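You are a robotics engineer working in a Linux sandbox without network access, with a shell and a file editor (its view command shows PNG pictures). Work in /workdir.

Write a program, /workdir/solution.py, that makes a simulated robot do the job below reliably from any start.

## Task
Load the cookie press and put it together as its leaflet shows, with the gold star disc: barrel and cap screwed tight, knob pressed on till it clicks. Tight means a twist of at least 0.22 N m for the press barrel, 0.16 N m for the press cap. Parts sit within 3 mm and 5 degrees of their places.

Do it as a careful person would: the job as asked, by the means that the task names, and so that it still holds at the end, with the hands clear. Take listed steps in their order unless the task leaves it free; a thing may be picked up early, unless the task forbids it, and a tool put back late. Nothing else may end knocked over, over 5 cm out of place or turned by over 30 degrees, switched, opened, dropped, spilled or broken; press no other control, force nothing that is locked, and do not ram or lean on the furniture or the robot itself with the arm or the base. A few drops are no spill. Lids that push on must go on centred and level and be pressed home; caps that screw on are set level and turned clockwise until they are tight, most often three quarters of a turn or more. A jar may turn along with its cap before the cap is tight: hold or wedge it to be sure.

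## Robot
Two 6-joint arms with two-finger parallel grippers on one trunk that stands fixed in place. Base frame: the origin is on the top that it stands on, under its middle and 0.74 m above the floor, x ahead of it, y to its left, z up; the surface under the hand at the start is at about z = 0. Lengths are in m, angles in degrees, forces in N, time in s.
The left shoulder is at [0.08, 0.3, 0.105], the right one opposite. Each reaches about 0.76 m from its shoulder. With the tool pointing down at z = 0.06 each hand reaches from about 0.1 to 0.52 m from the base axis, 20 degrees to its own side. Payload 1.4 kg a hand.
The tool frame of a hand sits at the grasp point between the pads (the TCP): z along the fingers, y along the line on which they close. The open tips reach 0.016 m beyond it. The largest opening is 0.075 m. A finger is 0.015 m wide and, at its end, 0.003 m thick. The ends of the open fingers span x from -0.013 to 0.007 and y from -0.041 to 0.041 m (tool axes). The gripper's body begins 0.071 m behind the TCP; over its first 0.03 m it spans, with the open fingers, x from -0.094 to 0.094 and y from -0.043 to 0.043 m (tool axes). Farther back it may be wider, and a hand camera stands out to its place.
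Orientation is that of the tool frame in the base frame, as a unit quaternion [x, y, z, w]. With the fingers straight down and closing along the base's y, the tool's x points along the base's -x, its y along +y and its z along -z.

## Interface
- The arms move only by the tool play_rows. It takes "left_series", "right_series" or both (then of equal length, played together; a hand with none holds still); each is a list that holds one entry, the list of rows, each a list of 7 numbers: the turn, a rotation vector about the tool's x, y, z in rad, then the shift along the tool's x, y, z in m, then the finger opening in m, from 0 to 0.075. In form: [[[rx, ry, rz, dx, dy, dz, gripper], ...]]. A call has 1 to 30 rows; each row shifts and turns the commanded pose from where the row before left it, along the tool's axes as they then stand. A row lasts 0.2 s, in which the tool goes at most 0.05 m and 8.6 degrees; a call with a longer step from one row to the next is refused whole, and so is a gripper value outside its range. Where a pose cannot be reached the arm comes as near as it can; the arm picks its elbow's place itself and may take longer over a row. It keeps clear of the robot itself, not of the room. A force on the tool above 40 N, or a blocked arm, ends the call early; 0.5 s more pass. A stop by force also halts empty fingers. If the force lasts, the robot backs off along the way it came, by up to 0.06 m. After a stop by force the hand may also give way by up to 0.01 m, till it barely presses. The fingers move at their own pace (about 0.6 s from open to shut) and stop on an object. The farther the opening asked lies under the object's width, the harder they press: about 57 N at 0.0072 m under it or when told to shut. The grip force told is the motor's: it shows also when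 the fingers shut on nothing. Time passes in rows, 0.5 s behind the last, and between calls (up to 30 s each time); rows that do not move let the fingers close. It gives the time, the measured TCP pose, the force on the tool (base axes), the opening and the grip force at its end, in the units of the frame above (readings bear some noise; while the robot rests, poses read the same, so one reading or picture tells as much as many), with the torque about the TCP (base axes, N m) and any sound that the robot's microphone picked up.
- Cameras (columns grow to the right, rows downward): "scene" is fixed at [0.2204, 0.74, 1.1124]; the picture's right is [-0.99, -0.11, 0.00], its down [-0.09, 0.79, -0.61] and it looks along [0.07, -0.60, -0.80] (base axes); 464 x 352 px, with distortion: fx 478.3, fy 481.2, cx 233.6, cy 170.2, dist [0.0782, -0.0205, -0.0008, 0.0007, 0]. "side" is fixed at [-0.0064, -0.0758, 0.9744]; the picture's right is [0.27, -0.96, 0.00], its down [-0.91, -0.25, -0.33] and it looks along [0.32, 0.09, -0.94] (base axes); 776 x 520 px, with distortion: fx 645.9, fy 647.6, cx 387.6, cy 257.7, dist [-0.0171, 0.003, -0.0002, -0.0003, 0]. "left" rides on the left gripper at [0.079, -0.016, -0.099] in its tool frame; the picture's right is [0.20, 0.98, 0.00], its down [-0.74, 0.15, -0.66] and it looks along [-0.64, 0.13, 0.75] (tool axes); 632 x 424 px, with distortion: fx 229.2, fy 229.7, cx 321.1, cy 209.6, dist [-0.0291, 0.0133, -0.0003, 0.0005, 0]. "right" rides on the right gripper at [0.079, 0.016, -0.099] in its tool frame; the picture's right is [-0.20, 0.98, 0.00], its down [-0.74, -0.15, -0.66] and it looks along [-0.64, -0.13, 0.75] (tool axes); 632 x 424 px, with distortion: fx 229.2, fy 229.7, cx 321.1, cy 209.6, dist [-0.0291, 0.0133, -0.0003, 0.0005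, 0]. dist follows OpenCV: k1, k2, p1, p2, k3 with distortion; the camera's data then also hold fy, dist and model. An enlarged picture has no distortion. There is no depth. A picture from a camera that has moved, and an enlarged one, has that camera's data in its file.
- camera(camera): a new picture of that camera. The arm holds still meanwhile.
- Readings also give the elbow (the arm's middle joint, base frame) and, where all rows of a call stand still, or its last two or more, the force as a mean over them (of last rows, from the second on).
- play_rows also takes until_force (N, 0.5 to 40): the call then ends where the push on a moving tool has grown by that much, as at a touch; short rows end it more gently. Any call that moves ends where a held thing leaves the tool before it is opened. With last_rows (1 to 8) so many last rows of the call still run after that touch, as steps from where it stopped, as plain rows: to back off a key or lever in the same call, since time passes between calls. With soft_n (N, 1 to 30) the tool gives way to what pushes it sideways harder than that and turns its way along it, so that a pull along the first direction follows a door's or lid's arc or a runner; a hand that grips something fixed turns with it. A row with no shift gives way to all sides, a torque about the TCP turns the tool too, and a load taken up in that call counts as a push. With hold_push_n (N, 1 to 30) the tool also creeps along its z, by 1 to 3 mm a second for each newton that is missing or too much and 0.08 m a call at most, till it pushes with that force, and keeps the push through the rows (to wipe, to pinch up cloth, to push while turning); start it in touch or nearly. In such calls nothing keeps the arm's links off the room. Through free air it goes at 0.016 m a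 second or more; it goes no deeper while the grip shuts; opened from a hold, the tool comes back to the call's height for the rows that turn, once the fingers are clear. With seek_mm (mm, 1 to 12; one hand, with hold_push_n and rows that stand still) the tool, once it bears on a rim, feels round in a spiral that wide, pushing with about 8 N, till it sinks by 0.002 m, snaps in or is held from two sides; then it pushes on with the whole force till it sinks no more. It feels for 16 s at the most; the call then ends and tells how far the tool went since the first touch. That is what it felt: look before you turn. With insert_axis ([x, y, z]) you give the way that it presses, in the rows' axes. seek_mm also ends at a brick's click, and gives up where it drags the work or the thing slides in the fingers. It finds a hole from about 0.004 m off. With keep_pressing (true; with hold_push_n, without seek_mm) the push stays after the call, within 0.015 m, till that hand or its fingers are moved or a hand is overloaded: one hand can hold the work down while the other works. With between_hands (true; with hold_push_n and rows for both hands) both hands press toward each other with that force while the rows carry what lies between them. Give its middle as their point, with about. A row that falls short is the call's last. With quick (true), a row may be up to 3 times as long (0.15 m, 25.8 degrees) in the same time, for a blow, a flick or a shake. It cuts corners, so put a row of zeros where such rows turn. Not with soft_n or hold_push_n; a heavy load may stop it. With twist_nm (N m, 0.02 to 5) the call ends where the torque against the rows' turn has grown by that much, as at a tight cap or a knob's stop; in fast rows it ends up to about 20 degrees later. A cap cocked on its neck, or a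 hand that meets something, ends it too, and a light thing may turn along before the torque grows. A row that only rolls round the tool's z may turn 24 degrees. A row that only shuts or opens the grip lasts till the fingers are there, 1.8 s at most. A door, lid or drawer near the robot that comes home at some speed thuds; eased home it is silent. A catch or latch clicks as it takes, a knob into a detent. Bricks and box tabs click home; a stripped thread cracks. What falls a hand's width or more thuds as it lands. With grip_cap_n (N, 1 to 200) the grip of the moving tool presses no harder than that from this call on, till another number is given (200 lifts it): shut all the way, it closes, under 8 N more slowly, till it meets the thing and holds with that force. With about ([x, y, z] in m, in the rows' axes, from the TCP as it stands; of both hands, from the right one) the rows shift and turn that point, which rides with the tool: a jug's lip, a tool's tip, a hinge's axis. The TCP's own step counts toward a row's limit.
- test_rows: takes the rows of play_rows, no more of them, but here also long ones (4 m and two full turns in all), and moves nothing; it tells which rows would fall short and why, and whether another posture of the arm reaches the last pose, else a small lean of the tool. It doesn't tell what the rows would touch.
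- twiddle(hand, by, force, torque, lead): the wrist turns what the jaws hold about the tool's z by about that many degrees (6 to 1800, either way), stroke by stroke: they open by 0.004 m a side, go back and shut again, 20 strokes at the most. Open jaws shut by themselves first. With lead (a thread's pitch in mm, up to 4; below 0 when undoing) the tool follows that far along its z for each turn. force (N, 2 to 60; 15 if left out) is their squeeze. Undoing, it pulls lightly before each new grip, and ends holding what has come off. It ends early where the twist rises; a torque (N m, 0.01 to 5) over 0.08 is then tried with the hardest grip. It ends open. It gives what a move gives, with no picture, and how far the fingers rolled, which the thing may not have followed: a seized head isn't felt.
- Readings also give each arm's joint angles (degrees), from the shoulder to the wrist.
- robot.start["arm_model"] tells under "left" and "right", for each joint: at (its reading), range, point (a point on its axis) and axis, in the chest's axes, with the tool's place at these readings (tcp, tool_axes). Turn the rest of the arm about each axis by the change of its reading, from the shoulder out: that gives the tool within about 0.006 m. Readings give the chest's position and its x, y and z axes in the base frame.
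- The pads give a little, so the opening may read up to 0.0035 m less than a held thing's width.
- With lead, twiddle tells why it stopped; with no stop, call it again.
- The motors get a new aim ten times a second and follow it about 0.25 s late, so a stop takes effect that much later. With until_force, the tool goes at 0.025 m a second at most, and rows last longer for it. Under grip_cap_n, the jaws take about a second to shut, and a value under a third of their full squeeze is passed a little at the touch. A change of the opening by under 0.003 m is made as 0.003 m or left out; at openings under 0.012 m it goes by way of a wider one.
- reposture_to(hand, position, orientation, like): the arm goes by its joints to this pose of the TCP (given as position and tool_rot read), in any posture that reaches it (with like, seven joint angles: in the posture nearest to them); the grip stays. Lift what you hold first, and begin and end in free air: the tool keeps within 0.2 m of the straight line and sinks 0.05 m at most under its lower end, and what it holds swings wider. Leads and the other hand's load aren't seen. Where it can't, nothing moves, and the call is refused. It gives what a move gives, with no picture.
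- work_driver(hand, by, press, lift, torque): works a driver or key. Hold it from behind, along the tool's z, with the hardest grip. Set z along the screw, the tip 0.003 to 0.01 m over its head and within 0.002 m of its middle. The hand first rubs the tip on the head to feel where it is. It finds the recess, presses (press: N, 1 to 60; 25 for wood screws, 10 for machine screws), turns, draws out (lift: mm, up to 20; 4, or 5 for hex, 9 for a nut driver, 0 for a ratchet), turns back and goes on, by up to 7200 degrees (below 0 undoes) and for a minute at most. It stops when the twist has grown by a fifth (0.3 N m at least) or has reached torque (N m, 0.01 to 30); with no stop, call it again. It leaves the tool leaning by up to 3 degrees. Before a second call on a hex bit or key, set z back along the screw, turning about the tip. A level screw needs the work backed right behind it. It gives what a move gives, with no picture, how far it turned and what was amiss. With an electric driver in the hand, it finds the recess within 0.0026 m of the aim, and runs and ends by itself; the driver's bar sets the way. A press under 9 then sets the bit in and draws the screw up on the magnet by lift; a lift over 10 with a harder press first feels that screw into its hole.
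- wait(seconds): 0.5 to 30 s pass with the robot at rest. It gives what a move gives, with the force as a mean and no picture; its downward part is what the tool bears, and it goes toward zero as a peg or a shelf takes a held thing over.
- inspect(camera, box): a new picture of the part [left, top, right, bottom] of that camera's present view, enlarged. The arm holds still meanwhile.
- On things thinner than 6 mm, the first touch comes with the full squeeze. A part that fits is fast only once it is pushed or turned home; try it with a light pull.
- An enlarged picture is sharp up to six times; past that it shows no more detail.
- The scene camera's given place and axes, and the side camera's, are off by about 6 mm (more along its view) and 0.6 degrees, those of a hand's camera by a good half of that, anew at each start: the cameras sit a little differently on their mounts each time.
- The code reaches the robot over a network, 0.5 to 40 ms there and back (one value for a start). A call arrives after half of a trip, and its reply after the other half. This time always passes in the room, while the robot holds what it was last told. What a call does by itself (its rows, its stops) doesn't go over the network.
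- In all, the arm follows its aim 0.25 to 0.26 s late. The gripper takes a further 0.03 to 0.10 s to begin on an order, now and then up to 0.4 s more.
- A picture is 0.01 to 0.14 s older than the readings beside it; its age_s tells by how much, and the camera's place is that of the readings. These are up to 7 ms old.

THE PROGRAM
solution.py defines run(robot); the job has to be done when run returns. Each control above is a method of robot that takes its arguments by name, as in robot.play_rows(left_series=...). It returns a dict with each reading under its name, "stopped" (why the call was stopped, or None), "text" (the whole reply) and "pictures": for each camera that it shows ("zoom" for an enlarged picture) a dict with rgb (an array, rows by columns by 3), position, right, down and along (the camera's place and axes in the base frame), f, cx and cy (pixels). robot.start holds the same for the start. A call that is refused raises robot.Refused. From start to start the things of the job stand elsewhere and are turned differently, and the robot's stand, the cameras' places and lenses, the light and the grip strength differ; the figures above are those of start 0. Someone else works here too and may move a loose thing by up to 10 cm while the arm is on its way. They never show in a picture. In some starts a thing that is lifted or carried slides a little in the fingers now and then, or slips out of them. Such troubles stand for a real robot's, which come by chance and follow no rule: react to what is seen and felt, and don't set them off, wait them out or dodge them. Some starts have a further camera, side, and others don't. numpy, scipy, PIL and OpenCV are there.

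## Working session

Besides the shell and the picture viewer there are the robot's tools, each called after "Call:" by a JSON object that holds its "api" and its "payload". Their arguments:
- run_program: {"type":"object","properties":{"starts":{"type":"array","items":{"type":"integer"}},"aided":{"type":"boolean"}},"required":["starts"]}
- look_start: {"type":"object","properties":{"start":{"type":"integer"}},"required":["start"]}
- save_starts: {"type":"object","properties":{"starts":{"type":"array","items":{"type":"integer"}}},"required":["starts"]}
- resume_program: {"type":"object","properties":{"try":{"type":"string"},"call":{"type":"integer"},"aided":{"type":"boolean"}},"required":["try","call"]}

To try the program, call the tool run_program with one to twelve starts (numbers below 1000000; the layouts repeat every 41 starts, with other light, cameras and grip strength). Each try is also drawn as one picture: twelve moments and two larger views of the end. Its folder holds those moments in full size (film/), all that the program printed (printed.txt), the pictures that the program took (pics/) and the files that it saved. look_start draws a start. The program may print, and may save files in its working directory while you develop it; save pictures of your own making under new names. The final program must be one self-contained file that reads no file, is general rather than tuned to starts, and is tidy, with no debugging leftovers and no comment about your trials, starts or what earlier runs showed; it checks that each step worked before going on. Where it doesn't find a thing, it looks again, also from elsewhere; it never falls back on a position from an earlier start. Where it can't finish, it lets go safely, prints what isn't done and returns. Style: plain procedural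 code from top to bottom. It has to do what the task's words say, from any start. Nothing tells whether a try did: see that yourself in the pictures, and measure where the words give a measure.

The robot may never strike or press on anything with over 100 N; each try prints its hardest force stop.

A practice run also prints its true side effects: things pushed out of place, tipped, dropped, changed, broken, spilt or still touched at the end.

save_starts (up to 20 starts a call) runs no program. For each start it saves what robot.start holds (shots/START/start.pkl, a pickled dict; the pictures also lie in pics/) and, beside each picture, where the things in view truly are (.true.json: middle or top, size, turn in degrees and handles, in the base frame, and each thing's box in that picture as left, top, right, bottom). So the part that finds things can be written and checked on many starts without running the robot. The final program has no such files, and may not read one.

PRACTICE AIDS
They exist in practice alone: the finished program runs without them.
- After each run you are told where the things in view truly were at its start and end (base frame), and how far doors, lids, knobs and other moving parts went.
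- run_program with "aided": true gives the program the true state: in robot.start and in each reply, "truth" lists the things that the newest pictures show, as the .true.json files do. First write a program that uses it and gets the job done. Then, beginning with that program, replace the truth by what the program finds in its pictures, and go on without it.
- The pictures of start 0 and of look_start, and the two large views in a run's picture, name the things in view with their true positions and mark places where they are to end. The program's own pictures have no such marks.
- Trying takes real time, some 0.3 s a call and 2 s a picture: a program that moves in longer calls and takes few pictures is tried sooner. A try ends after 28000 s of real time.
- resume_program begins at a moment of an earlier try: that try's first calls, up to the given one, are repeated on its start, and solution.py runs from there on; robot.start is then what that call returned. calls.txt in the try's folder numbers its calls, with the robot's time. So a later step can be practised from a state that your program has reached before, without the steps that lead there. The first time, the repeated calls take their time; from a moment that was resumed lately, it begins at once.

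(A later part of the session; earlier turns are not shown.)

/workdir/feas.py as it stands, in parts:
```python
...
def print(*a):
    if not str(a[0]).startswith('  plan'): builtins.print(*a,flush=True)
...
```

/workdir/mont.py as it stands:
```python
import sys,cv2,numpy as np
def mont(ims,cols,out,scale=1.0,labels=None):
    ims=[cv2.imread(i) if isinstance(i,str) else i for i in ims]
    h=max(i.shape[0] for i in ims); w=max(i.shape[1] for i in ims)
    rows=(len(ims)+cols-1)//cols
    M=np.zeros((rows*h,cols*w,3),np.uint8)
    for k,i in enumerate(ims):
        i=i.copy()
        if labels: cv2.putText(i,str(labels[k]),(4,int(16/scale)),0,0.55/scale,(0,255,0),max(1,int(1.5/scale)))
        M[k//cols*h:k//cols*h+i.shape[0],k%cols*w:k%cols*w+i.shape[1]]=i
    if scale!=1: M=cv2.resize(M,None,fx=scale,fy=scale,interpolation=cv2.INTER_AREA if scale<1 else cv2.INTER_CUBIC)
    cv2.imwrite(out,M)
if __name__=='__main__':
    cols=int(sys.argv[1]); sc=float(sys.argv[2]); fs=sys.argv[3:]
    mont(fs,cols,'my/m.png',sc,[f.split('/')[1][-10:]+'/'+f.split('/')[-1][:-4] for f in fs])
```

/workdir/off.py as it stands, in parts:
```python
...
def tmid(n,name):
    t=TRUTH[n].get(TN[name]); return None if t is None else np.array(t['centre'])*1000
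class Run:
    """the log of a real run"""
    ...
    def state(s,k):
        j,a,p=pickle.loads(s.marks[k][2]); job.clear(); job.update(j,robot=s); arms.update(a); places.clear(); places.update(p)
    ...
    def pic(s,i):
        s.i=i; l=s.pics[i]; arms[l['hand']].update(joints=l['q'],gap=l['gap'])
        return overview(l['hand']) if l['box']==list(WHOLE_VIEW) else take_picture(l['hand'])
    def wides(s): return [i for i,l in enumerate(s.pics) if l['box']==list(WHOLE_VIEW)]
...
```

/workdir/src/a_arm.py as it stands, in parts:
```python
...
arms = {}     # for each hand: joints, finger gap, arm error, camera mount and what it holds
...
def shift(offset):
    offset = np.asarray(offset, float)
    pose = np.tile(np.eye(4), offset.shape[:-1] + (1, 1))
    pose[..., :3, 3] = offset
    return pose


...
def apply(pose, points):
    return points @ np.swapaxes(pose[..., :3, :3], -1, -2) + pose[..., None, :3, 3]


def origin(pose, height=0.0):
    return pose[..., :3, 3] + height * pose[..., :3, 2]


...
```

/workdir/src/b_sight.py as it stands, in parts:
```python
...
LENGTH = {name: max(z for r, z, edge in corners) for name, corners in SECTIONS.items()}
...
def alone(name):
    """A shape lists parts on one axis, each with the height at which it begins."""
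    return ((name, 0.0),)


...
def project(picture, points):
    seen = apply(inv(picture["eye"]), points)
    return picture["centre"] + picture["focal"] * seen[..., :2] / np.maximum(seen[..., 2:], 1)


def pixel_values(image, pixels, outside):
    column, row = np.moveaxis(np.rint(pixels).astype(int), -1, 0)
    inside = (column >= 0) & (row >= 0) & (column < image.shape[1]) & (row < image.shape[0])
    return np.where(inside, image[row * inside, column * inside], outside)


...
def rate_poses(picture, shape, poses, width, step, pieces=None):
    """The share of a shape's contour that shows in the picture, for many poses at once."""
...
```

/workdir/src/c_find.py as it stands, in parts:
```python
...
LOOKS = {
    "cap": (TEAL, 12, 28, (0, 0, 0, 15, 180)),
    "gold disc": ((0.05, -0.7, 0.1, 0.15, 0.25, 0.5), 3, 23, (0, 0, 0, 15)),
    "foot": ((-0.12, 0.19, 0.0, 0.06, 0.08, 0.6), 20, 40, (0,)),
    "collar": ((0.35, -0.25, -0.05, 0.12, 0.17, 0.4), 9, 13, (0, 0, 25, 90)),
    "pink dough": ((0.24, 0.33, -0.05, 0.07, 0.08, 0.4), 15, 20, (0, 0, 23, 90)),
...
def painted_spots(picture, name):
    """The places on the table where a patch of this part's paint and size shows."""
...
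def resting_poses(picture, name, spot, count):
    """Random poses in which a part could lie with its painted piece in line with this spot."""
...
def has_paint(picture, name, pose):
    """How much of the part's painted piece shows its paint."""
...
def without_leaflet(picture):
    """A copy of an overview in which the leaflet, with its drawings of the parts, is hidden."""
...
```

```bash
cd /workdir && head -120 runs/036_start3/dev.txt | cut -c1-220
```

```text
== call 135 surveyed cpu 51
  plan gold disc ('left', [-23.0, 7.0, 118.0, 33.0, 3.0, 10.0], 17, 9) 3.0
  see gold disc 0.8 [-0.58  1.99  3.34] 3.1
  see gold disc 0.79 [ 1.33 -0.32 -0.76] 0.9
  held gold disc 0.88 [ 1.65  0.45 13.39] [-0.3  -0.   -0.95] was [ 1.12 -0.51 14.34] gap 45.0
  press foot 0.83 [386.94  29.84   1.21] [-0.61  0.18]
  aim 48 [ 1.37 -1.1  -7.13] 0.58
  press foot 0.81 [386.79  29.61   1.54] [-0.56  0.22]
  aim 48 [-0.73  0.17 -0.92] 0.25
  press foot 0.82 [386.83  29.58   1.52] [-0.56  0.2 ]
  aim 41.43194271390051 [-0.63  0.08 -7.55] 0.27
  press foot 0.83 [386.68  29.89   1.31] [-0.5   0.16]
  aim 41.43194271390051 [ 0.04 -0.37 -0.57] 0.26
  lower 1.4 [ 0.38  1.07 -0.05] [ 0.02 -0.32 -0.57  0.06 -0.05  0.02]
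  height gold disc [388.09  30.95   1.82] rest 0.89 0.49 [0. 0.] part 0.92 0.57 [ 0.  -0.5] paint 0.03
  askew gold disc 0.69 [387.06  31.55  22.91] [ 0.11 -0.08  0.99] 0.029184977
trouble: the gold disc is nowhere to be seen
== call 211 gold disc cpu 59
  plan barrel ('right', [9.0, 7.0, 124.0, 14.0, -14.0, -19.0], -52, 92) -1.6
  see barrel 0.64 [-2.22 -0.89  0.96] 1.0
  see barrel 0.65 [-0.36  0.37 -0.31] 0.0
  lower 12.0 [ 1.67  1.56 -8.53] [-0.78 -0.81 -0.8   0.08 -0.15  0.  ]
  stood barrel 0.68 [ 360.34 -379.49   -3.11] [0.   0.01 1.  ]
  plan barrel ('right', [-12.0, -9.0, 122.0, 38.0, 4.0, 2.0], 31, 92) 2.8
  see barrel 0.62 [ 4.81 -0.62 -0.87] 0.7
  see barrel 0.62 [-1.02 -1.3  -0.24] 0.1
  press foot 0.48 [388.27  32.12   1.35] [-0.39  0.23]
  aim 48 [ 3.85  2.8  -5.82] 0.69
  press foot 0.47 [388.44  31.84   1.52] [-0.51  0.21]
  aim 48 [1.36 0.1  0.56] 0.23
  press foot 0.47 [388.44  31.8    1.54] [-0.47  0.24]
  aim 37 [  1.39   0.06 -10.43] 0.21
  press foot 0.44 [389.28  30.31   0.65] [-0.36  0.23]
  aim 37 [ 1.02  0.57 -0.73] 0.16
  press foot 0.45 [389.53  31.27   1.64] [-0.56 -0.07]
  aim 37 [0.68 0.77 1.02] 0.28
  press foot 0.45 [389.15  31.69   1.67] [-0.62 -0.1 ]
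  aim 37 [-0.5  -0.32 -0.19] 0.15
  lower 11.0 [-1.49  0.41 -7.6 ] [ 0.86  0.54 -1.34  0.1  -0.03  0.01]
  press foot 0.34 [387.84  32.47   1.57] [-0.93 -0.66]
trouble: the press is not where it was
  press foot 0.37 [383.81  30.15  22.58] [-0.23 -0.06]
trouble: the press is not where it was
trouble: the right arm finds no way
trouble: the right arm finds no way
  held barrel 0.43 [78.33 -1.47 68.63] [-0.81  0.02 -0.58] was [46.54 -0.3  85.99] gap 46.5
  held barrel 0.41 [77.24 -4.26 77.76] [-0.82  0.02 -0.57] was [46.54 -0.3  85.99] gap 46.5
trouble: the barrel is not in the fingers
  press foot 0.2 [395.62  39.92  26.86] [-0.84  0.81]
trouble: the press is not where it was
trouble: the foot is nowhere to be seen
  found barrel [ 223.26 -354.49   13.55] [ 0.15 -0.18  0.97] 0.56
  plan barrel ('right', [-25.0, -33.0, 133.0, 56.0, -5.0, -2.0], 38, 92) 4.1
  see barrel 0.47 [ 5.2  -8.99  8.33] 7.9
  found barrel [ 222.33 -353.07    6.83] [ 0.15 -0.19  0.97] 0.53
  plan barrel ('right', [-16.0, -39.0, 138.0, 52.0, 10.0, 18.0], 45, 92) 4.3
  see barrel 0.48 [  3.11 -10.99   5.14] 3.0
  plan barrel ('right', [-14.0, -28.0, 130.0, 59.0, 17.0, 28.0], 38, 92) 3.9
  see barrel 0.44 [ 1.   -1.49 10.56] 11.0
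trouble: the barrel is nowhere to be seen
  press foot 0.03 [386.81  47.42  -4.7 ] [-0.1  0.1]
trouble: the press is not where it was
  found foot [ 220.62 -359.49   -1.39] [-0.   -0.01  1.  ] 0.77
trouble: the left hand can't get at the press
trouble: the barrel is nowhere to be seen
  press foot 0.5 [ 210.95 -347.74   -0.92] [-0.34  0.22]
  height barrel [ 210.89 -346.69    4.91] rest 0.74 0.39 [ 0.  -5.5] part 0.55 0.29 [0. 0.] paint 0.24
  plan barrel ('right', [-14.0, -30.0, 127.0, 69.0, 5.0, 12.0], 17, 92) 7.5
  see barrel 0.66 [ 2.   -0.57  4.73] 0.2
  see barrel 0.65 [-0.05 -0.19  0.01] 0.2
  stroke 18 0 [ 0.07  0.11  0.   -0.04] [-1.64 -0.88 -2.74]
  regrip 0.64 [ 211.94 -347.9    27.37]
  stroke 18 0 [ 0.07  0.07  0.06  0.05 -0.03] [-2.07 -1.2  -2.93]
  regrip 0.64 [ 212.14 -347.77   26.58]
  stroke 18 0 [0.05 0.07 0.08 0.03 0.09] [-1.57 -0.01 -3.06]
  regrip 0.64 [ 212.12 -348.41   25.71]
  stroke 18 0 [0.06 0.06 0.08 0.1  0.11] [-3.03 -0.79 -3.14]
  regrip 0.64 [ 212.09 -347.64   24.53]
  stroke 18 0 [0.13 0.1  0.1  0.16 0.07 0.1 ] [-3.   -0.73 -3.13]
  regrip 0.64 [ 211.45 -347.08   23.68]
  stroke 18 0 [0.09 0.09 0.07 0.04 0.06] [-2.84 -0.13 -2.87]
  regrip 0.63 [ 211.6  -347.68   22.99]
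  stroke 18 0 [0.06 0.06 0.05 0.28 0.31] [-1.04  0.56 -3.14]
  height barrel [ 212.78 -344.87   -1.42] rest 0.67 0.39 [0. 0.] part 0.64 0.29 [0. 0.] paint 0.24
  regrip 0.62 [ 213.97 -345.89   22.18]
  stroke 22 12 [0.51 0.42] [-3.57  2.17 -3.33]
  height barrel [ 210.41 -343.2    -1.61] rest 0.77 0.43 [0.  0.5] part 0.61 0.29 [0. 0.] paint 0.23
== call 746 barrel cpu 126
  plan brown dough None inf
  plan brown dough ('left', [-4.0, 23.0, 97.0, 42.0, -2.0, -4.0], 17, 20) -7.1
  see brown dough 0.85 [-0.37  0.46  0.93] 0.4
  see brown dough 0.79 [ 0.12 -0.06  0.21] 0.1
  [758] stopped in row 1 (left hand): the held thing left the tool; the commanded pose is now the measured one | stopped in row 1 (left hand): the held thing left the tool; the commanded pose is now the measured one
  lower 12.0 [ 1.28  0.19 -6.42] [ 0.86  0.39 -3.87 -0.01 -0.02 -0.02]
  stood brown dough 0.85 [361.81 399.35   1.12] [ 0.   -0.01  1.  ]
  plan brown dough None inf
  plan brown dough ('left', [18.0, 12.0, 113.0, 43.0, -2.0, 1.0], 10, 20) -6.3
  see brown dough 0.85 [ 0.09 -0.07 -0.57] 0.0
  see brown dough 0.8 [-0.36  1.04 -0.23] 0.1
  [786] stopped in row 1 (left hand): the held thing left the tool; the commanded pose is now the measured one | stopped in row 1 (left hand): the held thing left the tool; the commanded pose is now the measured one
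  lower 12.0 [ 1.07  0.58 -7.19] [ 0.35  0.03 -3.14  0.02 -0.01  0.02]
  stood brown dough 0.83 [361.1  399.45   0.72] [-0.   -0.01  1.  ]
  plan brown dough None inf
  plan brown dough ('left', [18.0, 12.0, 113.0, 43.0, -2.0, 1.0], 10, 20) -6.3
  see brown dough 0.83 [ 0.14 -0.03  0.01] 0.0
  see brown dough 0.78 [-0.56  0.83 -0.02] 0.1
  [817] stopped in row 1 (left hand): the held thing left the tool; the commanded pose is now the measured one | stopped in row 1 (left hand): the held thing left the tool; the commanded pose is now the measured one
  lower 12.0 [ 1.32  0.34 -6.79] [ 0.35  0.14 -3.54  0.01 -0.07  0.  ]
  stood brown dough 0.83 [361.11 400.48   0.79] [ 0.   -0.01  1.  ]
  plan brown dough None inf
  plan brown dough ('left', [18.0, 12.0, 113.0, 43.0, -2.0, 1.0], 10, 20) -6.3
  see brown dough 0.84 [ 0.14 -0.7  -0.03] 0.0
  see brown dough 0.81 [-0.22 -0.11 -0.4 ] 0.1
  [844] stopped in row 1 (left hand): the held thing left the tool; the commanded pose is now the measured one | stopped in row 1 (left hand): the held thing left the tool; the commanded pose is now the measured one
  lower 12.0 [ 0.43  0.97 -6.19] [ 0.59 -0.06 -3.98  0.06 -0.04  0.05]
  stood brown dough 0.83 [360.71 400.07   1.01] [-0.   -0.01  1.  ]
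  plan brown dough None inf
  plan brown dough ('left', [18.0, 12.0, 113.0, 43.0, -2.0, 0.0], 10, 20) -6.3
  see brown dough 0.83 [ 0.06 -0.18 -0.15] 0.1
  see brown dough 0.79 [-0.08  0.02 -0.27] 0.2
```

View /workdir/runs/036_start3/film.png

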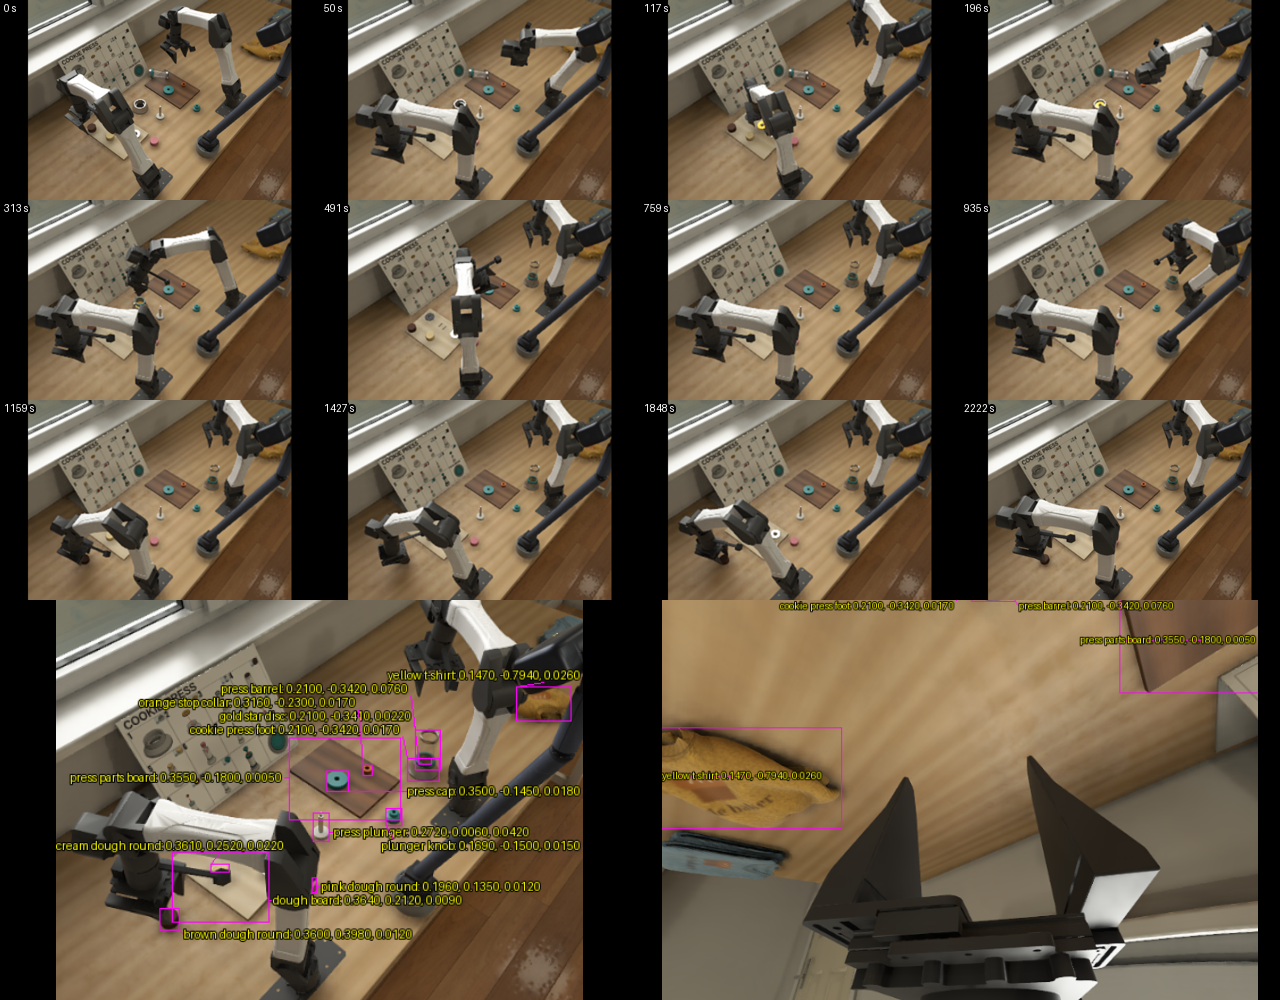

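```bash
cd /workdir && cat pics.py && python3 pics.py 036_start3 160 170 a && python3 pics.py 036_start3 262 296 b
```

```text
# usage: pics.py RUN firstcall lastcall -> my/m.png
import sys
from off import *
r=Run(sys.argv[1]); a,b=int(sys.argv[2]),int(sys.argv[3])
ims=[]
for i,l in enumerate(r.pics):
    if a<=l['call']<=b:
        im=cv2.imread(r.F[i]); im=cv2.resize(im,None,fx=380/max(im.shape[:2]),fy=380/max(im.shape[:2]),interpolation=cv2.INTER_AREA)
        cv2.putText(im,'%d %s'%(l['call'],l['hand']),(4,16),0,0.55,(0,0,255),2); ims.append(im)
n=len(ims); c=min(n,4); W=380
out=np.zeros((((n+c-1)//c)*W,c*W,3),np.uint8)
for k,im in enumerate(ims): out[k//c*W:k//c*W+im.shape[0],k%c*W:k%c*W+im.shape[1]]=im
cv2.imwrite('my/'+(sys.argv[4] if len(sys.argv)>4 else 'm')+'.png',out); print(n)
5
12
```

View /workdir/my/a.png

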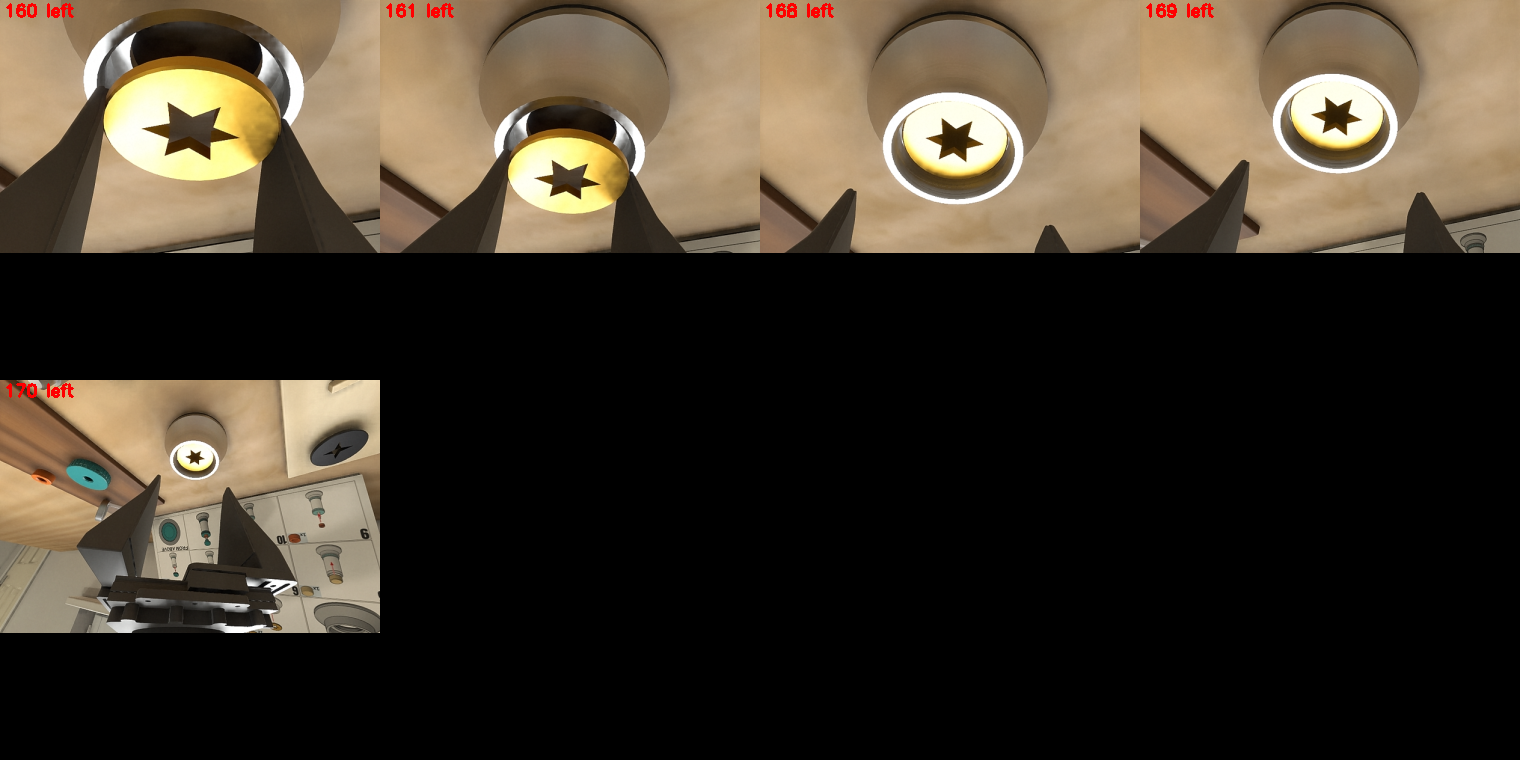

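View /workdir/my/b.png

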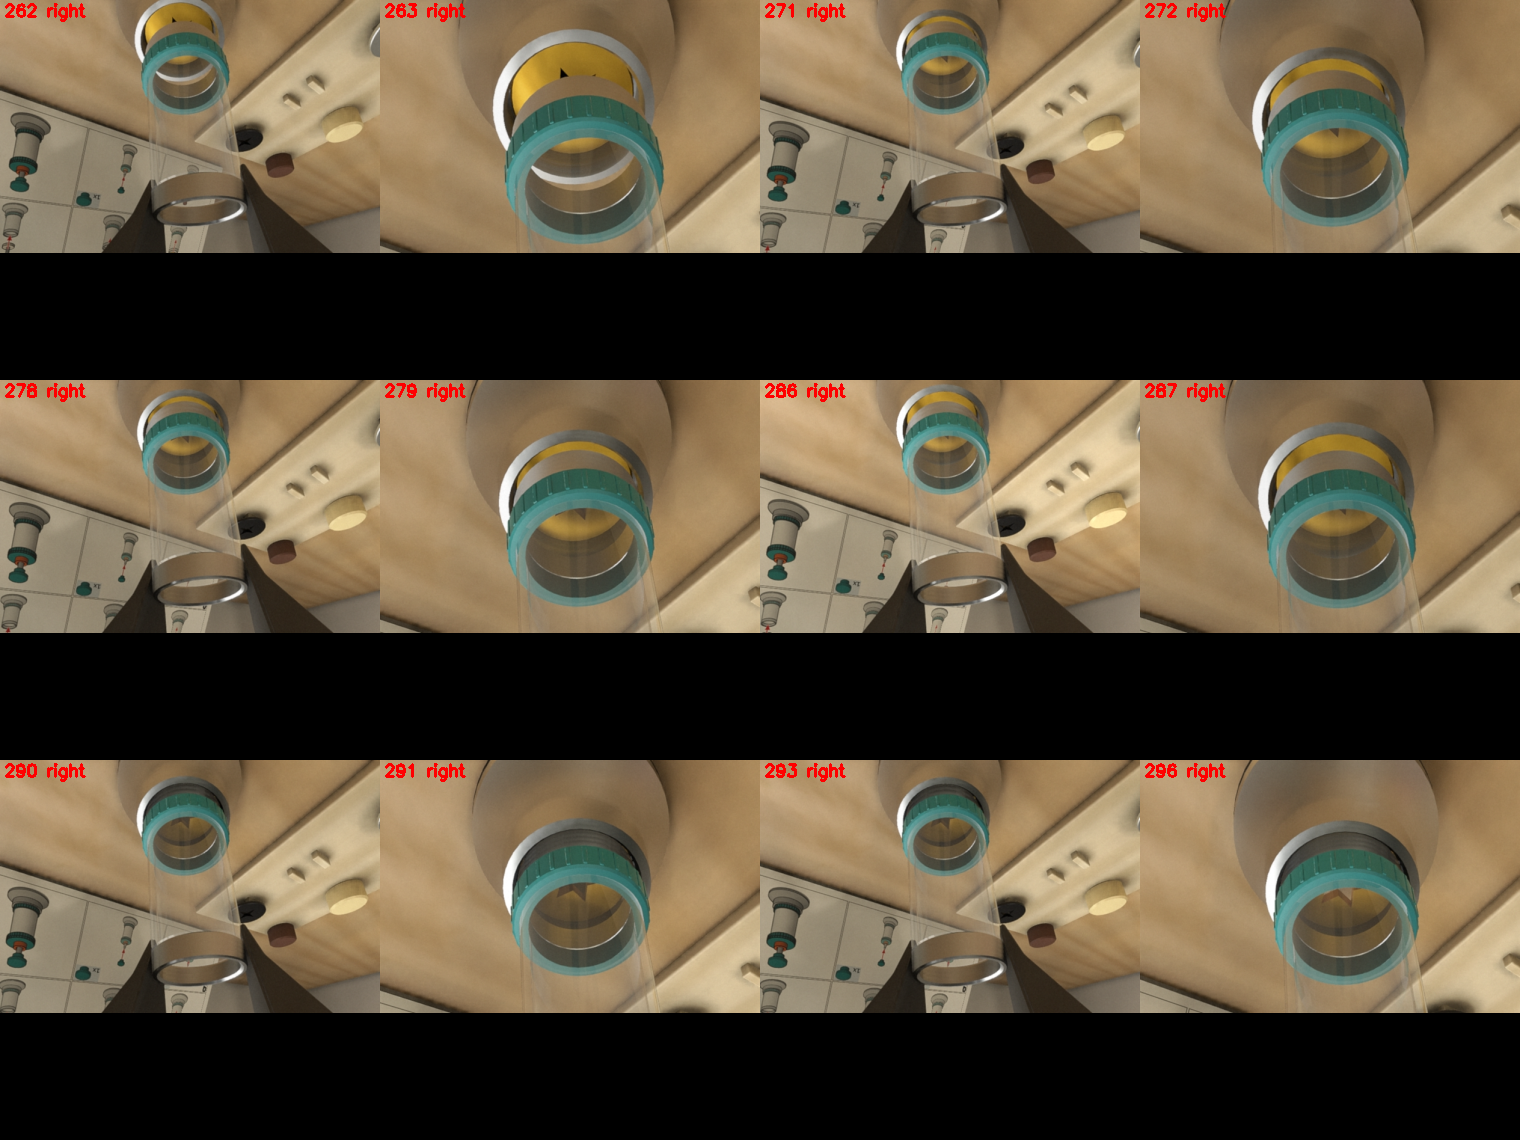

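```bash
cd /workdir && for s in 1 2 5; do echo "--- $s"; grep -E "height|askew|trouble|==|click|stroke|found" runs/036_start$s/dev.txt | cut -c1-170; done
```

```text
--- 1
== call 123 surveyed cpu 43
  height gold disc [312.53 -76.79   2.38] rest 0.81 0.40 [0. 0.] part 0.94 0.49 [0.5 0. ] paint 0.90
== call 174 gold disc cpu 49
  stroke 18 0 [0.04 0.09 0.07 0.04 0.09 0.06] [-0.45  1.37 -3.91]
  stroke 18 0 [0.07 0.11 0.06 0.06 0.09 0.03 0.05] [-1.9   0.85 -3.82]
  stroke 18 0 [0.09 0.1  0.13 0.05 0.08 0.05 0.09] [-0.01  1.4  -3.7 ]
  stroke 18 0 [ 0.11  0.12  0.05  0.06  0.04  0.01 -0.01] [ 0.23  0.9  -3.71]
  stroke 18 0 [0.13 0.1  0.11 0.05 0.38 0.32 0.34 0.29 0.36] [-0.26  4.49 -3.48]
  height barrel [309.32 -71.54   2.03] rest 0.70 0.41 [0.  0.5] part 0.66 0.28 [0. 0.] paint 0.41
  stroke 22 20 [0.37 0.49] [-6.05 -5.65 -4.65]
  height barrel [308.13 -75.77   1.43] rest 0.77 0.39 [0. 0.] part 0.61 0.26 [0. 0.] paint 0.39
== call 369 barrel cpu 65
  height brown dough [309.12 -76.55   1.03] rest 0.70 0.34 [0. 0.] part 0.52 0.32 [-1.   0.5] paint 0.01
== call 407 brown dough cpu 69
  height cream dough [308.47 -75.7    0.95] rest 0.67 0.37 [0. 0.] part 0.88 0.34 [0.5 0.5] paint 0.77
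== call 447 cream dough cpu 74
  height pink dough [307.99 -77.74   2.08] rest 0.65 0.35 [0. 0.] part 0.50 0.24 [-0.5  2. ] paint 0.56
== call 500 pink dough cpu 80
  height plunger [305.75 -77.82   1.47] rest 0.50 0.30 [0. 0.] part 0.56 0.26 [0.  2.5] paint 0.52
== call 554 plunger cpu 84
  stroke 18 0 [ 0.05 -0.01 -0.03 -0.02 -0.04] [-0.92  0.76 -3.45]
  stroke 18 0 [ 0.13  0.05  0.07  0.08  0.04 -0.   -0.01] [-1.35  1.19 -3.39]
  stroke 18 0 [ 0.06  0.06  0.02  0.04  0.02 -0.    0.  ] [-1.98  2.06 -3.69]
  stroke 18 0 [ 0.06  0.04  0.11 -0.02  0.05 -0.   -0.03] [-1.02  1.56 -3.22]
  stroke 18 6 [0.07 0.07 0.15 0.23 0.23 0.32 0.31] [-5.66  4.18 -3.56]
  height cap [302.24 -68.66   1.81] rest 0.59 0.39 [0.  0.5] part 0.71 0.22 [0. 0.] paint 0.71
== call 701 cap cpu 92
  height collar [302.78 -68.69   1.83] rest 0.64 0.37 [0. 0.] part 0.77 0.22 [-0.5 -1. ] paint 0.36
== call 743 collar cpu 97
  click at 22 [ -0.15  -0.85 -19.2    0.02   0.07   0.14]
  height knob [302.02 -71.35   2.48] rest 0.51 0.31 [0. 0.] part 0.72 0.12 [0. 0.] paint 0.70
== call 917 knob cpu 115
== call 920 end cpu 115
--- 2
== call 137 surveyed cpu 50
  height gold disc [338.8   22.38   1.76] rest 0.86 0.46 [0. 0.] part 0.84 0.58 [0. 0.] paint 0.55
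== call 171 gold disc cpu 54
  stroke 18 0 [0.08 0.06 0.03 0.01] [-0.51  0.82 -2.18]
  stroke 18 0 [ 0.11  0.1   0.06  0.08  0.03 -0.02  0.  ] [-2.49  0.36 -3.76]
  stroke 18 0 [0.09 0.08 0.06 0.1  0.04 0.04 0.02] [-3.7  -0.15 -3.87]
  stroke 18 0 [ 0.08  0.09  0.03  0.03  0.   -0.07 -0.07] [-3.71  0.02 -3.03]
  stroke 18 0 [0.04 0.08 0.05 0.01 0.11 0.47 0.23] [-0.51  5.24 -4.27]
  height barrel [341.41  29.86   1.2 ] rest 0.72 0.40 [0. 0.] part 0.63 0.27 [0. 0.] paint 0.35
  stroke 22 23 [0.55] [-2.69  1.66 -5.25]
  height barrel [341.62  31.25   0.61] rest 0.73 0.39 [0. 0.] part 0.60 0.25 [0. 0.] paint 0.44
== call 386 barrel cpu 73
  height brown dough [341.33  30.3   -0.26] rest 0.75 0.43 [0. 0.] part 0.55 0.37 [-1.   1.5] paint 0.25
== call 422 brown dough cpu 78
trouble: the cream dough is nowhere to be seen
  height cream dough [340.18  32.28  -0.08] rest 0.63 0.31 [0. 0.] part 0.25 0.16 [ 1.  -5.5] paint 0.00
  askew cream dough 0.45 [340.69  33.24 108.42] [0.13 0.1  0.99] 0.037869304
  found cream dough [334.25 271.62  10.43] [ 0. -0.  1.] 0.74
  height cream dough [340.78  30.35   1.69] rest 0.72 0.43 [0. 0.] part 0.80 0.37 [ 0.  -0.5] paint 0.96
== call 510 cream dough cpu 87
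  height pink dough [340.96  31.57   0.29] rest 0.71 0.38 [0. 0.] part 0.71 0.30 [ 0.5 -1. ] paint 0.67
== call 548 pink dough cpu 92
  height plunger [340.9   31.93   1.11] rest 0.60 0.36 [0. 0.] part 0.57 0.28 [0.  2.5] paint 0.53
== call 595 plunger cpu 96
  stroke 18 0 [ 0.07  0.08  0.01 -0.05] [-1.78 -2.   -2.78]
  stroke 18 0 [0.15 0.1  0.1  0.06 0.03 0.04 0.02] [-2.11 -1.71 -4.65]
  stroke 18 0 [ 0.12  0.07  0.1   0.04  0.05  0.04 -0.01] [-1.5  -1.85 -4.06]
  stroke 18 0 [0.16 0.09 0.14 0.1  0.05 0.04 0.05 0.01] [-2.19 -1.2  -4.28]
  stroke 18 4 [0.13 0.14 0.09 0.08 0.13 0.18 0.35 0.34] [-1.68 -2.28 -4.62]
  height cap [340.24  30.75   1.4 ] rest 0.54 0.32 [0. 0.] part 0.70 0.17 [0. 0.] paint 0.52
== call 748 cap cpu 104
  height collar [339.88  31.16   2.19] rest 0.59 0.35 [0. 0.] part 0.77 0.18 [-0.5  0.5] paint 0.68
== call 791 collar cpu 109
  click at 19 [ -0.06   0.06 -17.87   0.06   0.03   0.05]
  height knob [342.47  27.6    2.07] rest 0.48 0.30 [0. 0.] part 0.66 0.10 [0.5 0. ] paint 0.69
== call 934 knob cpu 122
== call 938 end cpu 122
--- 5
== call 120 surveyed cpu 44
  height gold disc [317.03 -40.63   1.42] rest 0.87 0.47 [0. 0.] part 0.87 0.55 [0.5 0.5] paint 0.55
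== call 158 gold disc cpu 49
  stroke 18 0 [0.04 0.07 0.04 0.01 0.07 0.03] [-1.14  2.85 -4.36]
  stroke 18 0 [ 0.14  0.1   0.1   0.05  0.05  0.03 -0.03] [-0.51  1.79 -4.22]
  stroke 18 0 [0.13 0.11 0.06 0.04 0.   0.01 0.08] [-0.92  2.55 -4.43]
  stroke 18 0 [0.12 0.12 0.09 0.1  0.04 0.02 0.07] [-1.24  3.29 -4.46]
  stroke 18 8 [0.14 0.07 0.07 0.08 0.28] [-8.8   2.33 -4.82]
  stroke 18 17 [0.22 0.24 0.25 0.52] [-2.12  3.   -3.12]
  height barrel [309.39 -33.17   0.46] rest 0.73 0.40 [0.  0.5] part 0.64 0.26 [0. 0.] paint 0.48
== call 354 barrel cpu 64
  height brown dough [310.32 -32.93   0.32] rest 0.70 0.37 [0. 0.] part 0.52 0.35 [-1.   0.5] paint 0.01
== call 395 brown dough cpu 68
  height cream dough [311.05 -32.67   0.72] rest 0.66 0.34 [0. 0.] part 0.84 0.31 [0.  0.5] paint 0.72
== call 443 cream dough cpu 73
  height pink dough [310.91 -32.51   0.05] rest 0.65 0.36 [0. 0.] part 0.59 0.23 [-1.  0.] paint 0.58
== call 486 pink dough cpu 78
  height plunger [309.6  -34.08   0.41] rest 0.61 0.35 [0. 0.] part 0.59 0.29 [0.  2.5] paint 0.40
== call 535 plunger cpu 82
  stroke 18 0 [ 0.16  0.14  0.08  0.05 -0.02] [-0.07  3.15 -2.89]
  stroke 18 0 [0.17 0.11 0.15 0.16 0.15 0.09 0.09 0.07 0.09] [-0.47  2.77 -4.88]
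  stroke 18 0 [0.18 0.16 0.11 0.11 0.12 0.12 0.14 0.12 0.01] [-0.32  2.33 -4.8 ]
  stroke 18 0 [0.18 0.12 0.11 0.13 0.12 0.11 0.1  0.05] [-0.02  2.63 -4.7 ]
  stroke 18 0 [0.13 0.19 0.11 0.09 0.2  0.24 0.19 0.24 0.26 0.22] [ 5.54  9.83 -4.98]
  height cap [317.16 -23.58   1.21] rest 0.49 0.30 [0. 0.] part 0.77 0.17 [0. 0.] paint 0.83
  stroke 22 22 [0.52] [-3.05  2.01 -7.75]
  height cap [317.59 -22.96   0.23] rest 0.52 0.30 [0. 0.] part 0.67 0.18 [0. 0.] paint 0.68
== call 708 cap cpu 91
  height collar [316.59 -21.98   1.66] rest 0.62 0.36 [0. 0.] part 0.78 0.21 [1. 0.] paint 0.30
== call 761 collar cpu 97
  click at 25 [  0.04  -1.27 -21.78  -0.07  -0.01   0.05]
  height knob [319.29 -24.7    1.72] rest 0.53 0.32 [0. 0.] part 0.79 0.12 [0.  0.5] paint 0.73
== call 927 knob cpu 112
== call 929 end cpu 112
```

```bash
cd /workdir && awk '/== call 422/,/== call 510/' runs/036_start2/dev.txt | cut -c1-200; python3 pics.py 036_start2 423 440 a
```

```text
== call 422 brown dough cpu 78
trouble: the cream dough is nowhere to be seen
  press mouth 0.74 [340.58  32.98  -0.12] [0.27 0.27]
  height cream dough [340.18  32.28  -0.08] rest 0.63 0.31 [0. 0.] part 0.25 0.16 [ 1.  -5.5] paint 0.00
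  askew cream dough 0.45 [340.69  33.24 108.42] [0.13 0.1  0.99] 0.037869304
  found cream dough [334.25 271.62  10.43] [ 0. -0.  1.] 0.74
  plan cream dough ('left', [-4.0, -5.0, 131.0, 35.0, 8.0, 23.0], 24, 20) 2.9
  see cream dough 0.71 [ 1.73 -2.93 -1.2 ] 0.3
  see cream dough 0.77 [0.54 0.12 0.29] 0.1
  [485] stopped in row 1 (left hand): the held thing left the tool; the commanded pose is now the measured one | stopped in row 1 (left hand): the held thing left the tool; the commanded pose is now t
  held cream dough 0.84 [ 8.13  0.47 25.31] [-0.4   0.01 -0.92] was [ 7.73 -0.68 25.26] gap 34.2
  press mouth 0.75 [341.45  29.55  -0.24] [0.04 0.05]
  aim 143 [-0.58 -5.61 -8.67] 0.32
  press mouth 0.71 [341.48  29.83   0.14] [ 0.11 -0.02]
  aim 143 [-0.12  0.66  1.59] 0.1
  press mouth 0.71 [341.58  29.83   0.12] [ 0.08 -0.03]
  aim 132 [-0.12  0.67 -9.41] 0.11
  press mouth 0.7 [341.2   30.71  -0.11] [ 0.33 -0.21]
  aim 132 [ 0.22  0.5  -1.1 ] 0.28
  lower 10.4 [ -0.79   0.61 -10.98] [ 0.16 -0.05  0.08 -0.02  0.01 -0.03]
  height cream dough [340.78  30.35   1.69] rest 0.72 0.43 [0. 0.] part 0.80 0.37 [ 0.  -0.5] paint 0.96
== call 510 cream dough cpu 87
5
```

```bash
cd /workdir && cat off.py && python3 - <<'E'
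from off import *
r=Run('036_start2')
for i,l in enumerate(r.pics):
    if tuple(l['box'])==(0,0,632,424): print(i,l['call'],l['hand'],l['by'][-3:])
E
```

```text
# offline harness: fake robot that serves pictures from a collected survey
import os; os.environ['OMP_NUM_THREADS']='1'; os.environ['OPENBLAS_NUM_THREADS']='1'
import pickle,glob,sys,time,re
for f in sorted(glob.glob('/workdir/src/[a-w]_*.py')): exec(compile(open(f).read(),f,'exec'))
from mont import mont
cv2.setNumThreads(1)
np.set_printoptions(precision=2,suppress=True,linewidth=200)
TRUTH=pickle.load(open('/workdir/truth.pkl','rb'))
TRUTH[7]['plunger knob']=TRUTH[7].get('plunger knob')
TRUTH[23]['cookie press leaflet']=dict(centre=[.502,-.195,.133],yaw=-91,tilt=0)
TN={'foot':'cookie press foot','gold disc':'gold star disc','silver disc':'silver sun disc','black disc':'black cross disc','barrel':'press barrel','brown dough':'brown dough round','cream dough':'cream dough round','pink dough':'pink dough round','plunger':'press plunger','cap':'press cap','collar':'orange stop collar','knob':'plunger knob'}
DATA={int(re.findall(r'start(\d+)',d)[0]):d for d in glob.glob('/workdir/runs/01[01]_start*/')}
class Fake:
    def __init__(s,n):
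        s.L=pickle.load(open(DATA[n]+'log.pkl','rb')); s.F=sorted(glob.glob(DATA[n]+'pics/*zoom.png')); s.n=0
    def at(s,h,tag):
        s.i=[i for i,l in enumerate(s.L) if l['hand']==h and l['tag']==tag][0]; l=s.L[s.i]; arms[h].update(joints=l['q'],gap=l['gap']); s.mos=None
    def fing(s,h,g):
        s.i=[i for i,l in enumerate(s.L) if l['hand']==h and l['tag']=='fing'][(75,30,0).index(g)]; l=s.L[s.i]; arms[h].update(joints=l['q'],gap=l['gap'])
    def im(s,i): return cv2.imread(s.F[i])[:,:,::-1]
    def warp(s,i,f,cx,cy,size):
        l=s.L[i]; k=f/l['f']; M=np.array([[k,0,cx-k*l['cx']],[0,k,cy-k*l['cy']]])
        im=np.float32(s.im(i)); return cv2.warpAffine(im,M,size,flags=cv2.INTER_CUBIC,borderMode=cv2.BORDER_REPLICATE),cv2.warpAffine(np.ones(im.shape[:2],np.float32),M,size,borderValue=0)
    def inspect(s,camera,box):
        l=s.L[s.i]; s.n+=1
        if list(box)==l['box']: return {'pictures':{'zoom':dict(rgb=s.im(s.i),f=l['f'],cx=l['cx'],cy=l['cy'])}}
        if s.mos is None:
            g=(450,642,416,(1264,842)); w,_=s.warp(s.i,*g); acc=w*1e-3; ws=1e-3
            for k in range(1,5):
                t,m=s.warp(s.i+k,*g); m=m[...,None]; t=t*((w*m).sum((0,1))/(t*m).sum((0,1))); acc=acc+t*m; ws=ws+m
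            s.mos=acc/ws
        w,h=box[2]-box[0],box[3]-box[1]; k=min(632/w,424/h,3.5); f=229*k; cx=(321-box[0])*k; cy=(210-box[1])*k; z=f/450
        im=cv2.warpAffine(s.mos,np.array([[z,0,cx-z*642],[0,z,cy-z*416]]),(int(w*k),int(h*k)),flags=cv2.INTER_CUBIC,borderMode=cv2.BORDER_REPLICATE)
        return {'pictures':{'zoom':dict(rgb=np.uint8(np.clip(im,0,255)),f=f,cx=cx,cy=cy)}}
def set_fingers(h,g,force=0): job['robot'].fing(h,g)
def begin(n):
    pass
    job.clear(); places.clear(); job.update(robot=Fake(n),random=np.random.default_rng(0),sightings=[],leaflet=None,boards=[])
    for h in HANDS: arms[h]=dict(opening=75,error=USUAL_ERROR.copy(),mount=MOUNT[h],held=None,wood=[])
    for h in HANDS: calibrate_mount(h)
def draw(pic,shape,pose,im=None,col=(0,255,0)):
    im=np.uint8(pic['rgb'][:,:,::-1]).copy() if im is None else im
    pose,out,up=facing(pose,pic['eye']); P,T,v=contour(shape,float(out),float(up),2.0)
    for p in project(pic,apply(pose,P[v])):
        if abs(p).max()<5000: cv2.circle(im,(int(p[0]*16),int(p[1]*16)),12,col,-1,cv2.LINE_AA,4)
    return im
def tmid(n,name):
    t=TRUTH[n].get(TN[name]); return None if t is None else np.array(t['centre'])*1000
class Run:
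    """the log of a real run"""
    def __init__(s,d):
        s.d=glob.glob(f'/workdir/runs/{d}/')[0]; L=pickle.load(open(s.d+'log.pkl','rb')); s.pics,s.plays,s.marks=L['pics'],L['plays'],L['marks']; s.F=sorted(glob.glob(s.d+'pics/*zoom.png'),key=lambda f:int(os.path.basename(f).split('_')[0])); s.F=s.F[len(s.F)-len(s.pics):]; s.n=int(re.findall(r'start(\d+)',s.d)[0])%41
    def state(s,k):
        j,a,p=pickle.loads(s.marks[k][2]); job.clear(); job.update(j,robot=s); arms.update(a); places.clear(); places.update(p)
    def inspect(s,camera,box):
        l=s.pics[s.i]; return {'pictures':{'zoom':dict(rgb=cv2.imread(s.F[s.i])[:,:,::-1],f=l['f'],cx=l['cx'],cy=l['cy'])}}
    def pic(s,i):
        s.i=i; l=s.pics[i]; arms[l['hand']].update(joints=l['q'],gap=l['gap'])
        return overview(l['hand']) if l['box']==list(WHOLE_VIEW) else take_picture(l['hand'])
    def wides(s): return [i for i,l in enumerate(s.pics) if l['box']==list(WHOLE_VIEW)]
def pose_of(r,h):
    T=shift(1000*np.array(r[h+'_position'])); T[:3,:3]=Rotation.from_quat(r[h+'_tool_rot']).as_matrix(); return T
def jac(h,q):
    T=links(h,q)[3]; Ts=links(h,q+1e-3*np.eye(6))[3]
    return np.c_[(origin(Ts)-origin(T))/1000,np.radians(turn_of(Ts@inv(T)))].T/np.radians(1e-3)
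def scat(x,y,label='',w=220,h=180):
    im=np.full((h,w,3),255,np.uint8); ok=np.isfinite(x)&np.isfinite(y); x,y=x[ok],y[ok]; a,b=abs(x).max()*1.1+1e-9,abs(y).max()*1.1+1e-9
    cv2.line(im,(0,h//2),(w,h//2),(200,)*3); cv2.line(im,(w//2,0),(w//2,h),(200,)*3); cv2.rectangle(im,(0,0),(w,h),(0,0,0))
    for k,(u,v) in enumerate(zip(x,y)): cv2.circle(im,(int(w/2*(1+u/a)),int(h/2*(1-v/b))),2,(int(255*(1-k/len(x))),0,int(255*k/len(x))),-1)
    cv2.putText(im,'%s x%.2f y%.2f'%(label,a,b),(3,12),0,0.4,(0,0,0)); return im
def scene(n):
    """places from the truth, with the press built up to the collar"""
    job.clear(); places.clear(); T=TRUTH[n]; job.update(free=HANDS,random=np.random.default_rng(0),boards=[],failures=0,busy=None,stack={'foot':0,'barrel':24,'plunger':96,'cap':119,'collar':135})
    for h in HANDS: arms[h]=dict(opening=75,gap=75,error=USUAL_ERROR.copy(),mount=MOUNT[h],held=None,post=posture(h,PARKED),joints=posture(h,PARKED))
    t=T['cookie press leaflet']; job['leaflet']=shift(np.array(t['centre'])*[1000,1000,0])@spin(Z,t['yaw']+90)@shift(-96.5*X)@spin(Y,28)
    for b in ('dough board','press parts board'):
        if T.get(b): job['boards'].append(shift(np.array(T[b]['centre'])*[1000,1000,0])@spin(Z,T[b]['yaw']+90))
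    for k in ('silver disc','black disc','knob','foot'):
        if tmid(n,k) is not None: places[k]=shift(tmid(n,k)-LENGTH[k]/2*Z)
    set_press(places['foot'])
3 15 right ['survey_view', 'overview', 'take_picture']
18 32 right ['survey_view', 'overview', 'take_picture']
36 51 right ['survey_view', 'overview', 'take_picture']
46 62 right ['survey_view', 'overview', 'take_picture']
58 75 right ['survey_view', 'overview', 'take_picture']
65 83 right ['survey_view', 'overview', 'take_picture']
69 95 left ['survey_view', 'overview', 'take_picture']
77 104 left ['survey_view', 'overview', 'take_picture']
91 119 left ['survey_view', 'overview', 'take_picture']
96 125 left ['survey_view', 'overview', 'take_picture']
103 133 left ['survey_view', 'overview', 'take_picture']
106 137 left ['survey_view', 'overview', 'take_picture']
161 423 left ['search', 'overview', 'take_picture']
162 427 right ['search', 'overview', 'take_picture']
163 431 left ['search', 'overview', 'take_picture']
164 435 right ['search', 'overview', 'take_picture']
165 438 left ['search', 'overview', 'take_picture']
166 441 right ['search', 'overview', 'take_picture']
167 445 left ['search', 'overview', 'take_picture']
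168 448 left ['search', 'overview', 'take_picture']
169 452 right ['search', 'overview', 'take_picture']
170 455 left ['search', 'overview', 'take_picture']
172 459 right ['search', 'overview', 'take_picture']
173 462 left ['search', 'overview', 'take_picture']
174 465 right ['search', 'overview', 'take_picture']
178 473 right ['search', 'overview', 'take_picture']
```

```bash
cd /workdir && cat > t23.py <<'E'
from off import *
r=Run(sys.argv[1]); name=sys.argv[2]; r.state(0)
true=shift(tmid(r.n,name)-LENGTH[name]/2*Z)
ims=[]
for i in r.wides():
    p=r.pic(i); arms[p['hand']]['wood'].pop()
    px=project(p,origin(true,LOOKS[name][1])[None])[0]
    if not pixel_values(p['open'],px[None],0)[0] or apply(inv(p['eye']),origin(true)[None])[0,2]<0: continue
    p=without_leaflet(p)
    sp=painted_spots(p,name); d=norm((sp-origin(true))[:,:2],axis=1) if len(sp) else np.array([999])
    c,rr=np.rint(px).astype(int); rgb=p['rgb'][rr-2:rr+3,c-2:c+3].mean((0,1)); lg=np.log(rgb+4); w=np.median(arms[p['hand']]['wood'],axis=0)
    k=d.argmin(); rt=hp=None
    if d[k]<25:
        poses=resting_poses(p,name,sp[k],600); ra=rate_poses(p,alone(name),poses,1.5,5); rt=ra.max(); hp=has_paint(p,name,poses[ra.argmax()])
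    print(i,r.pics[i]['call'],p['hand'],'range %.0f'%norm(origin(true)-origin(p['eye'])),'rgb',rgb.round(),'rel',np.array([lg[0]-lg[1],lg[2]-lg[1],lg[1]])-w,'spot',k,len(sp),d[k].round(),rt,hp)
    im=np.uint8(p['rgb'][:,:,::-1]); im=cv2.getRectSubPix(im,(120,120),(float(px[0]),float(px[1]))); im=cv2.resize(im,(240,240)); cv2.putText(im,str(i),(3,15),0,.6,(0,0,255),2); ims.append(im)
while len(ims)%5: ims.append(0*ims[0])
cv2.imwrite('my/m.png',np.vstack([np.hstack(ims[k:k+5]) for k in range(0,len(ims),5)]))
E
python3 t23.py 036_start2 "cream dough"
```

```text
3 15 right range 546 rgb [242. 224. 167.] rel [-0.17  0.07  0.53] spot 5 6 66.0 None None
18 32 right range 456 rgb [248. 232. 174.] rel [-0.18  0.08  0.57] spot 4 6 21.0 0.19566869735717773 0.6715171
36 51 right range 428 rgb [254. 241. 179.] rel [-0.19  0.07  0.61] spot 3 6 25.0 0.21308153867721558 0.65898365
46 62 right range 570 rgb [246. 229. 170.] rel [-0.17  0.07  0.56] spot 0 6 493.0 None None
69 95 left range 401 rgb [255. 237. 177.] rel [-0.18  0.07  0.61] spot 5 6 226.0 None None
77 104 left range 491 rgb [253. 232. 174.] rel [-0.17  0.07  0.59] spot 3 6 294.0 None None
96 125 left range 335 rgb [255. 248. 186.] rel [-0.23  0.07  0.66] spot 5 6 20.0 0.32281357049942017 0.5080498
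162 427 right range 456 rgb [243. 226. 167.] rel [-0.17  0.06  0.54] spot 5 6 23.0 0.17712050676345825 0.6444436
163 431 left range 399 rgb [239. 233. 179.] rel [-0.23  0.09  0.6 ] spot 5 6 217.0 None None
164 435 right range 547 rgb [217. 201. 149.] rel [-0.17  0.07  0.43] spot 5 6 72.0 None None
165 438 left range 491 rgb [255. 239. 179.] rel [-0.19  0.07  0.62] spot 5 6 297.0 None None
166 441 right range 430 rgb [246. 227. 168.] rel [-0.17  0.06  0.55] spot 3 6 27.0 None None
167 445 left range 338 rgb [255. 249. 186.] rel [-0.23  0.07  0.66] spot 3 6 18.0 0.4949933886528015 0.51266927
169 452 right range 572 rgb [254. 238. 178.] rel [-0.18  0.08  0.6 ] spot 3 6 567.0 None None
170 455 left range 349 rgb [254. 254. 195.] rel [-0.25  0.09  0.68] spot 2 6 20.0 0.540730357170105 0.6444533
178 473 right range 416 rgb [254. 237. 175.] rel [-0.17  0.07  0.59] spot 3 6 31.0 None None
```

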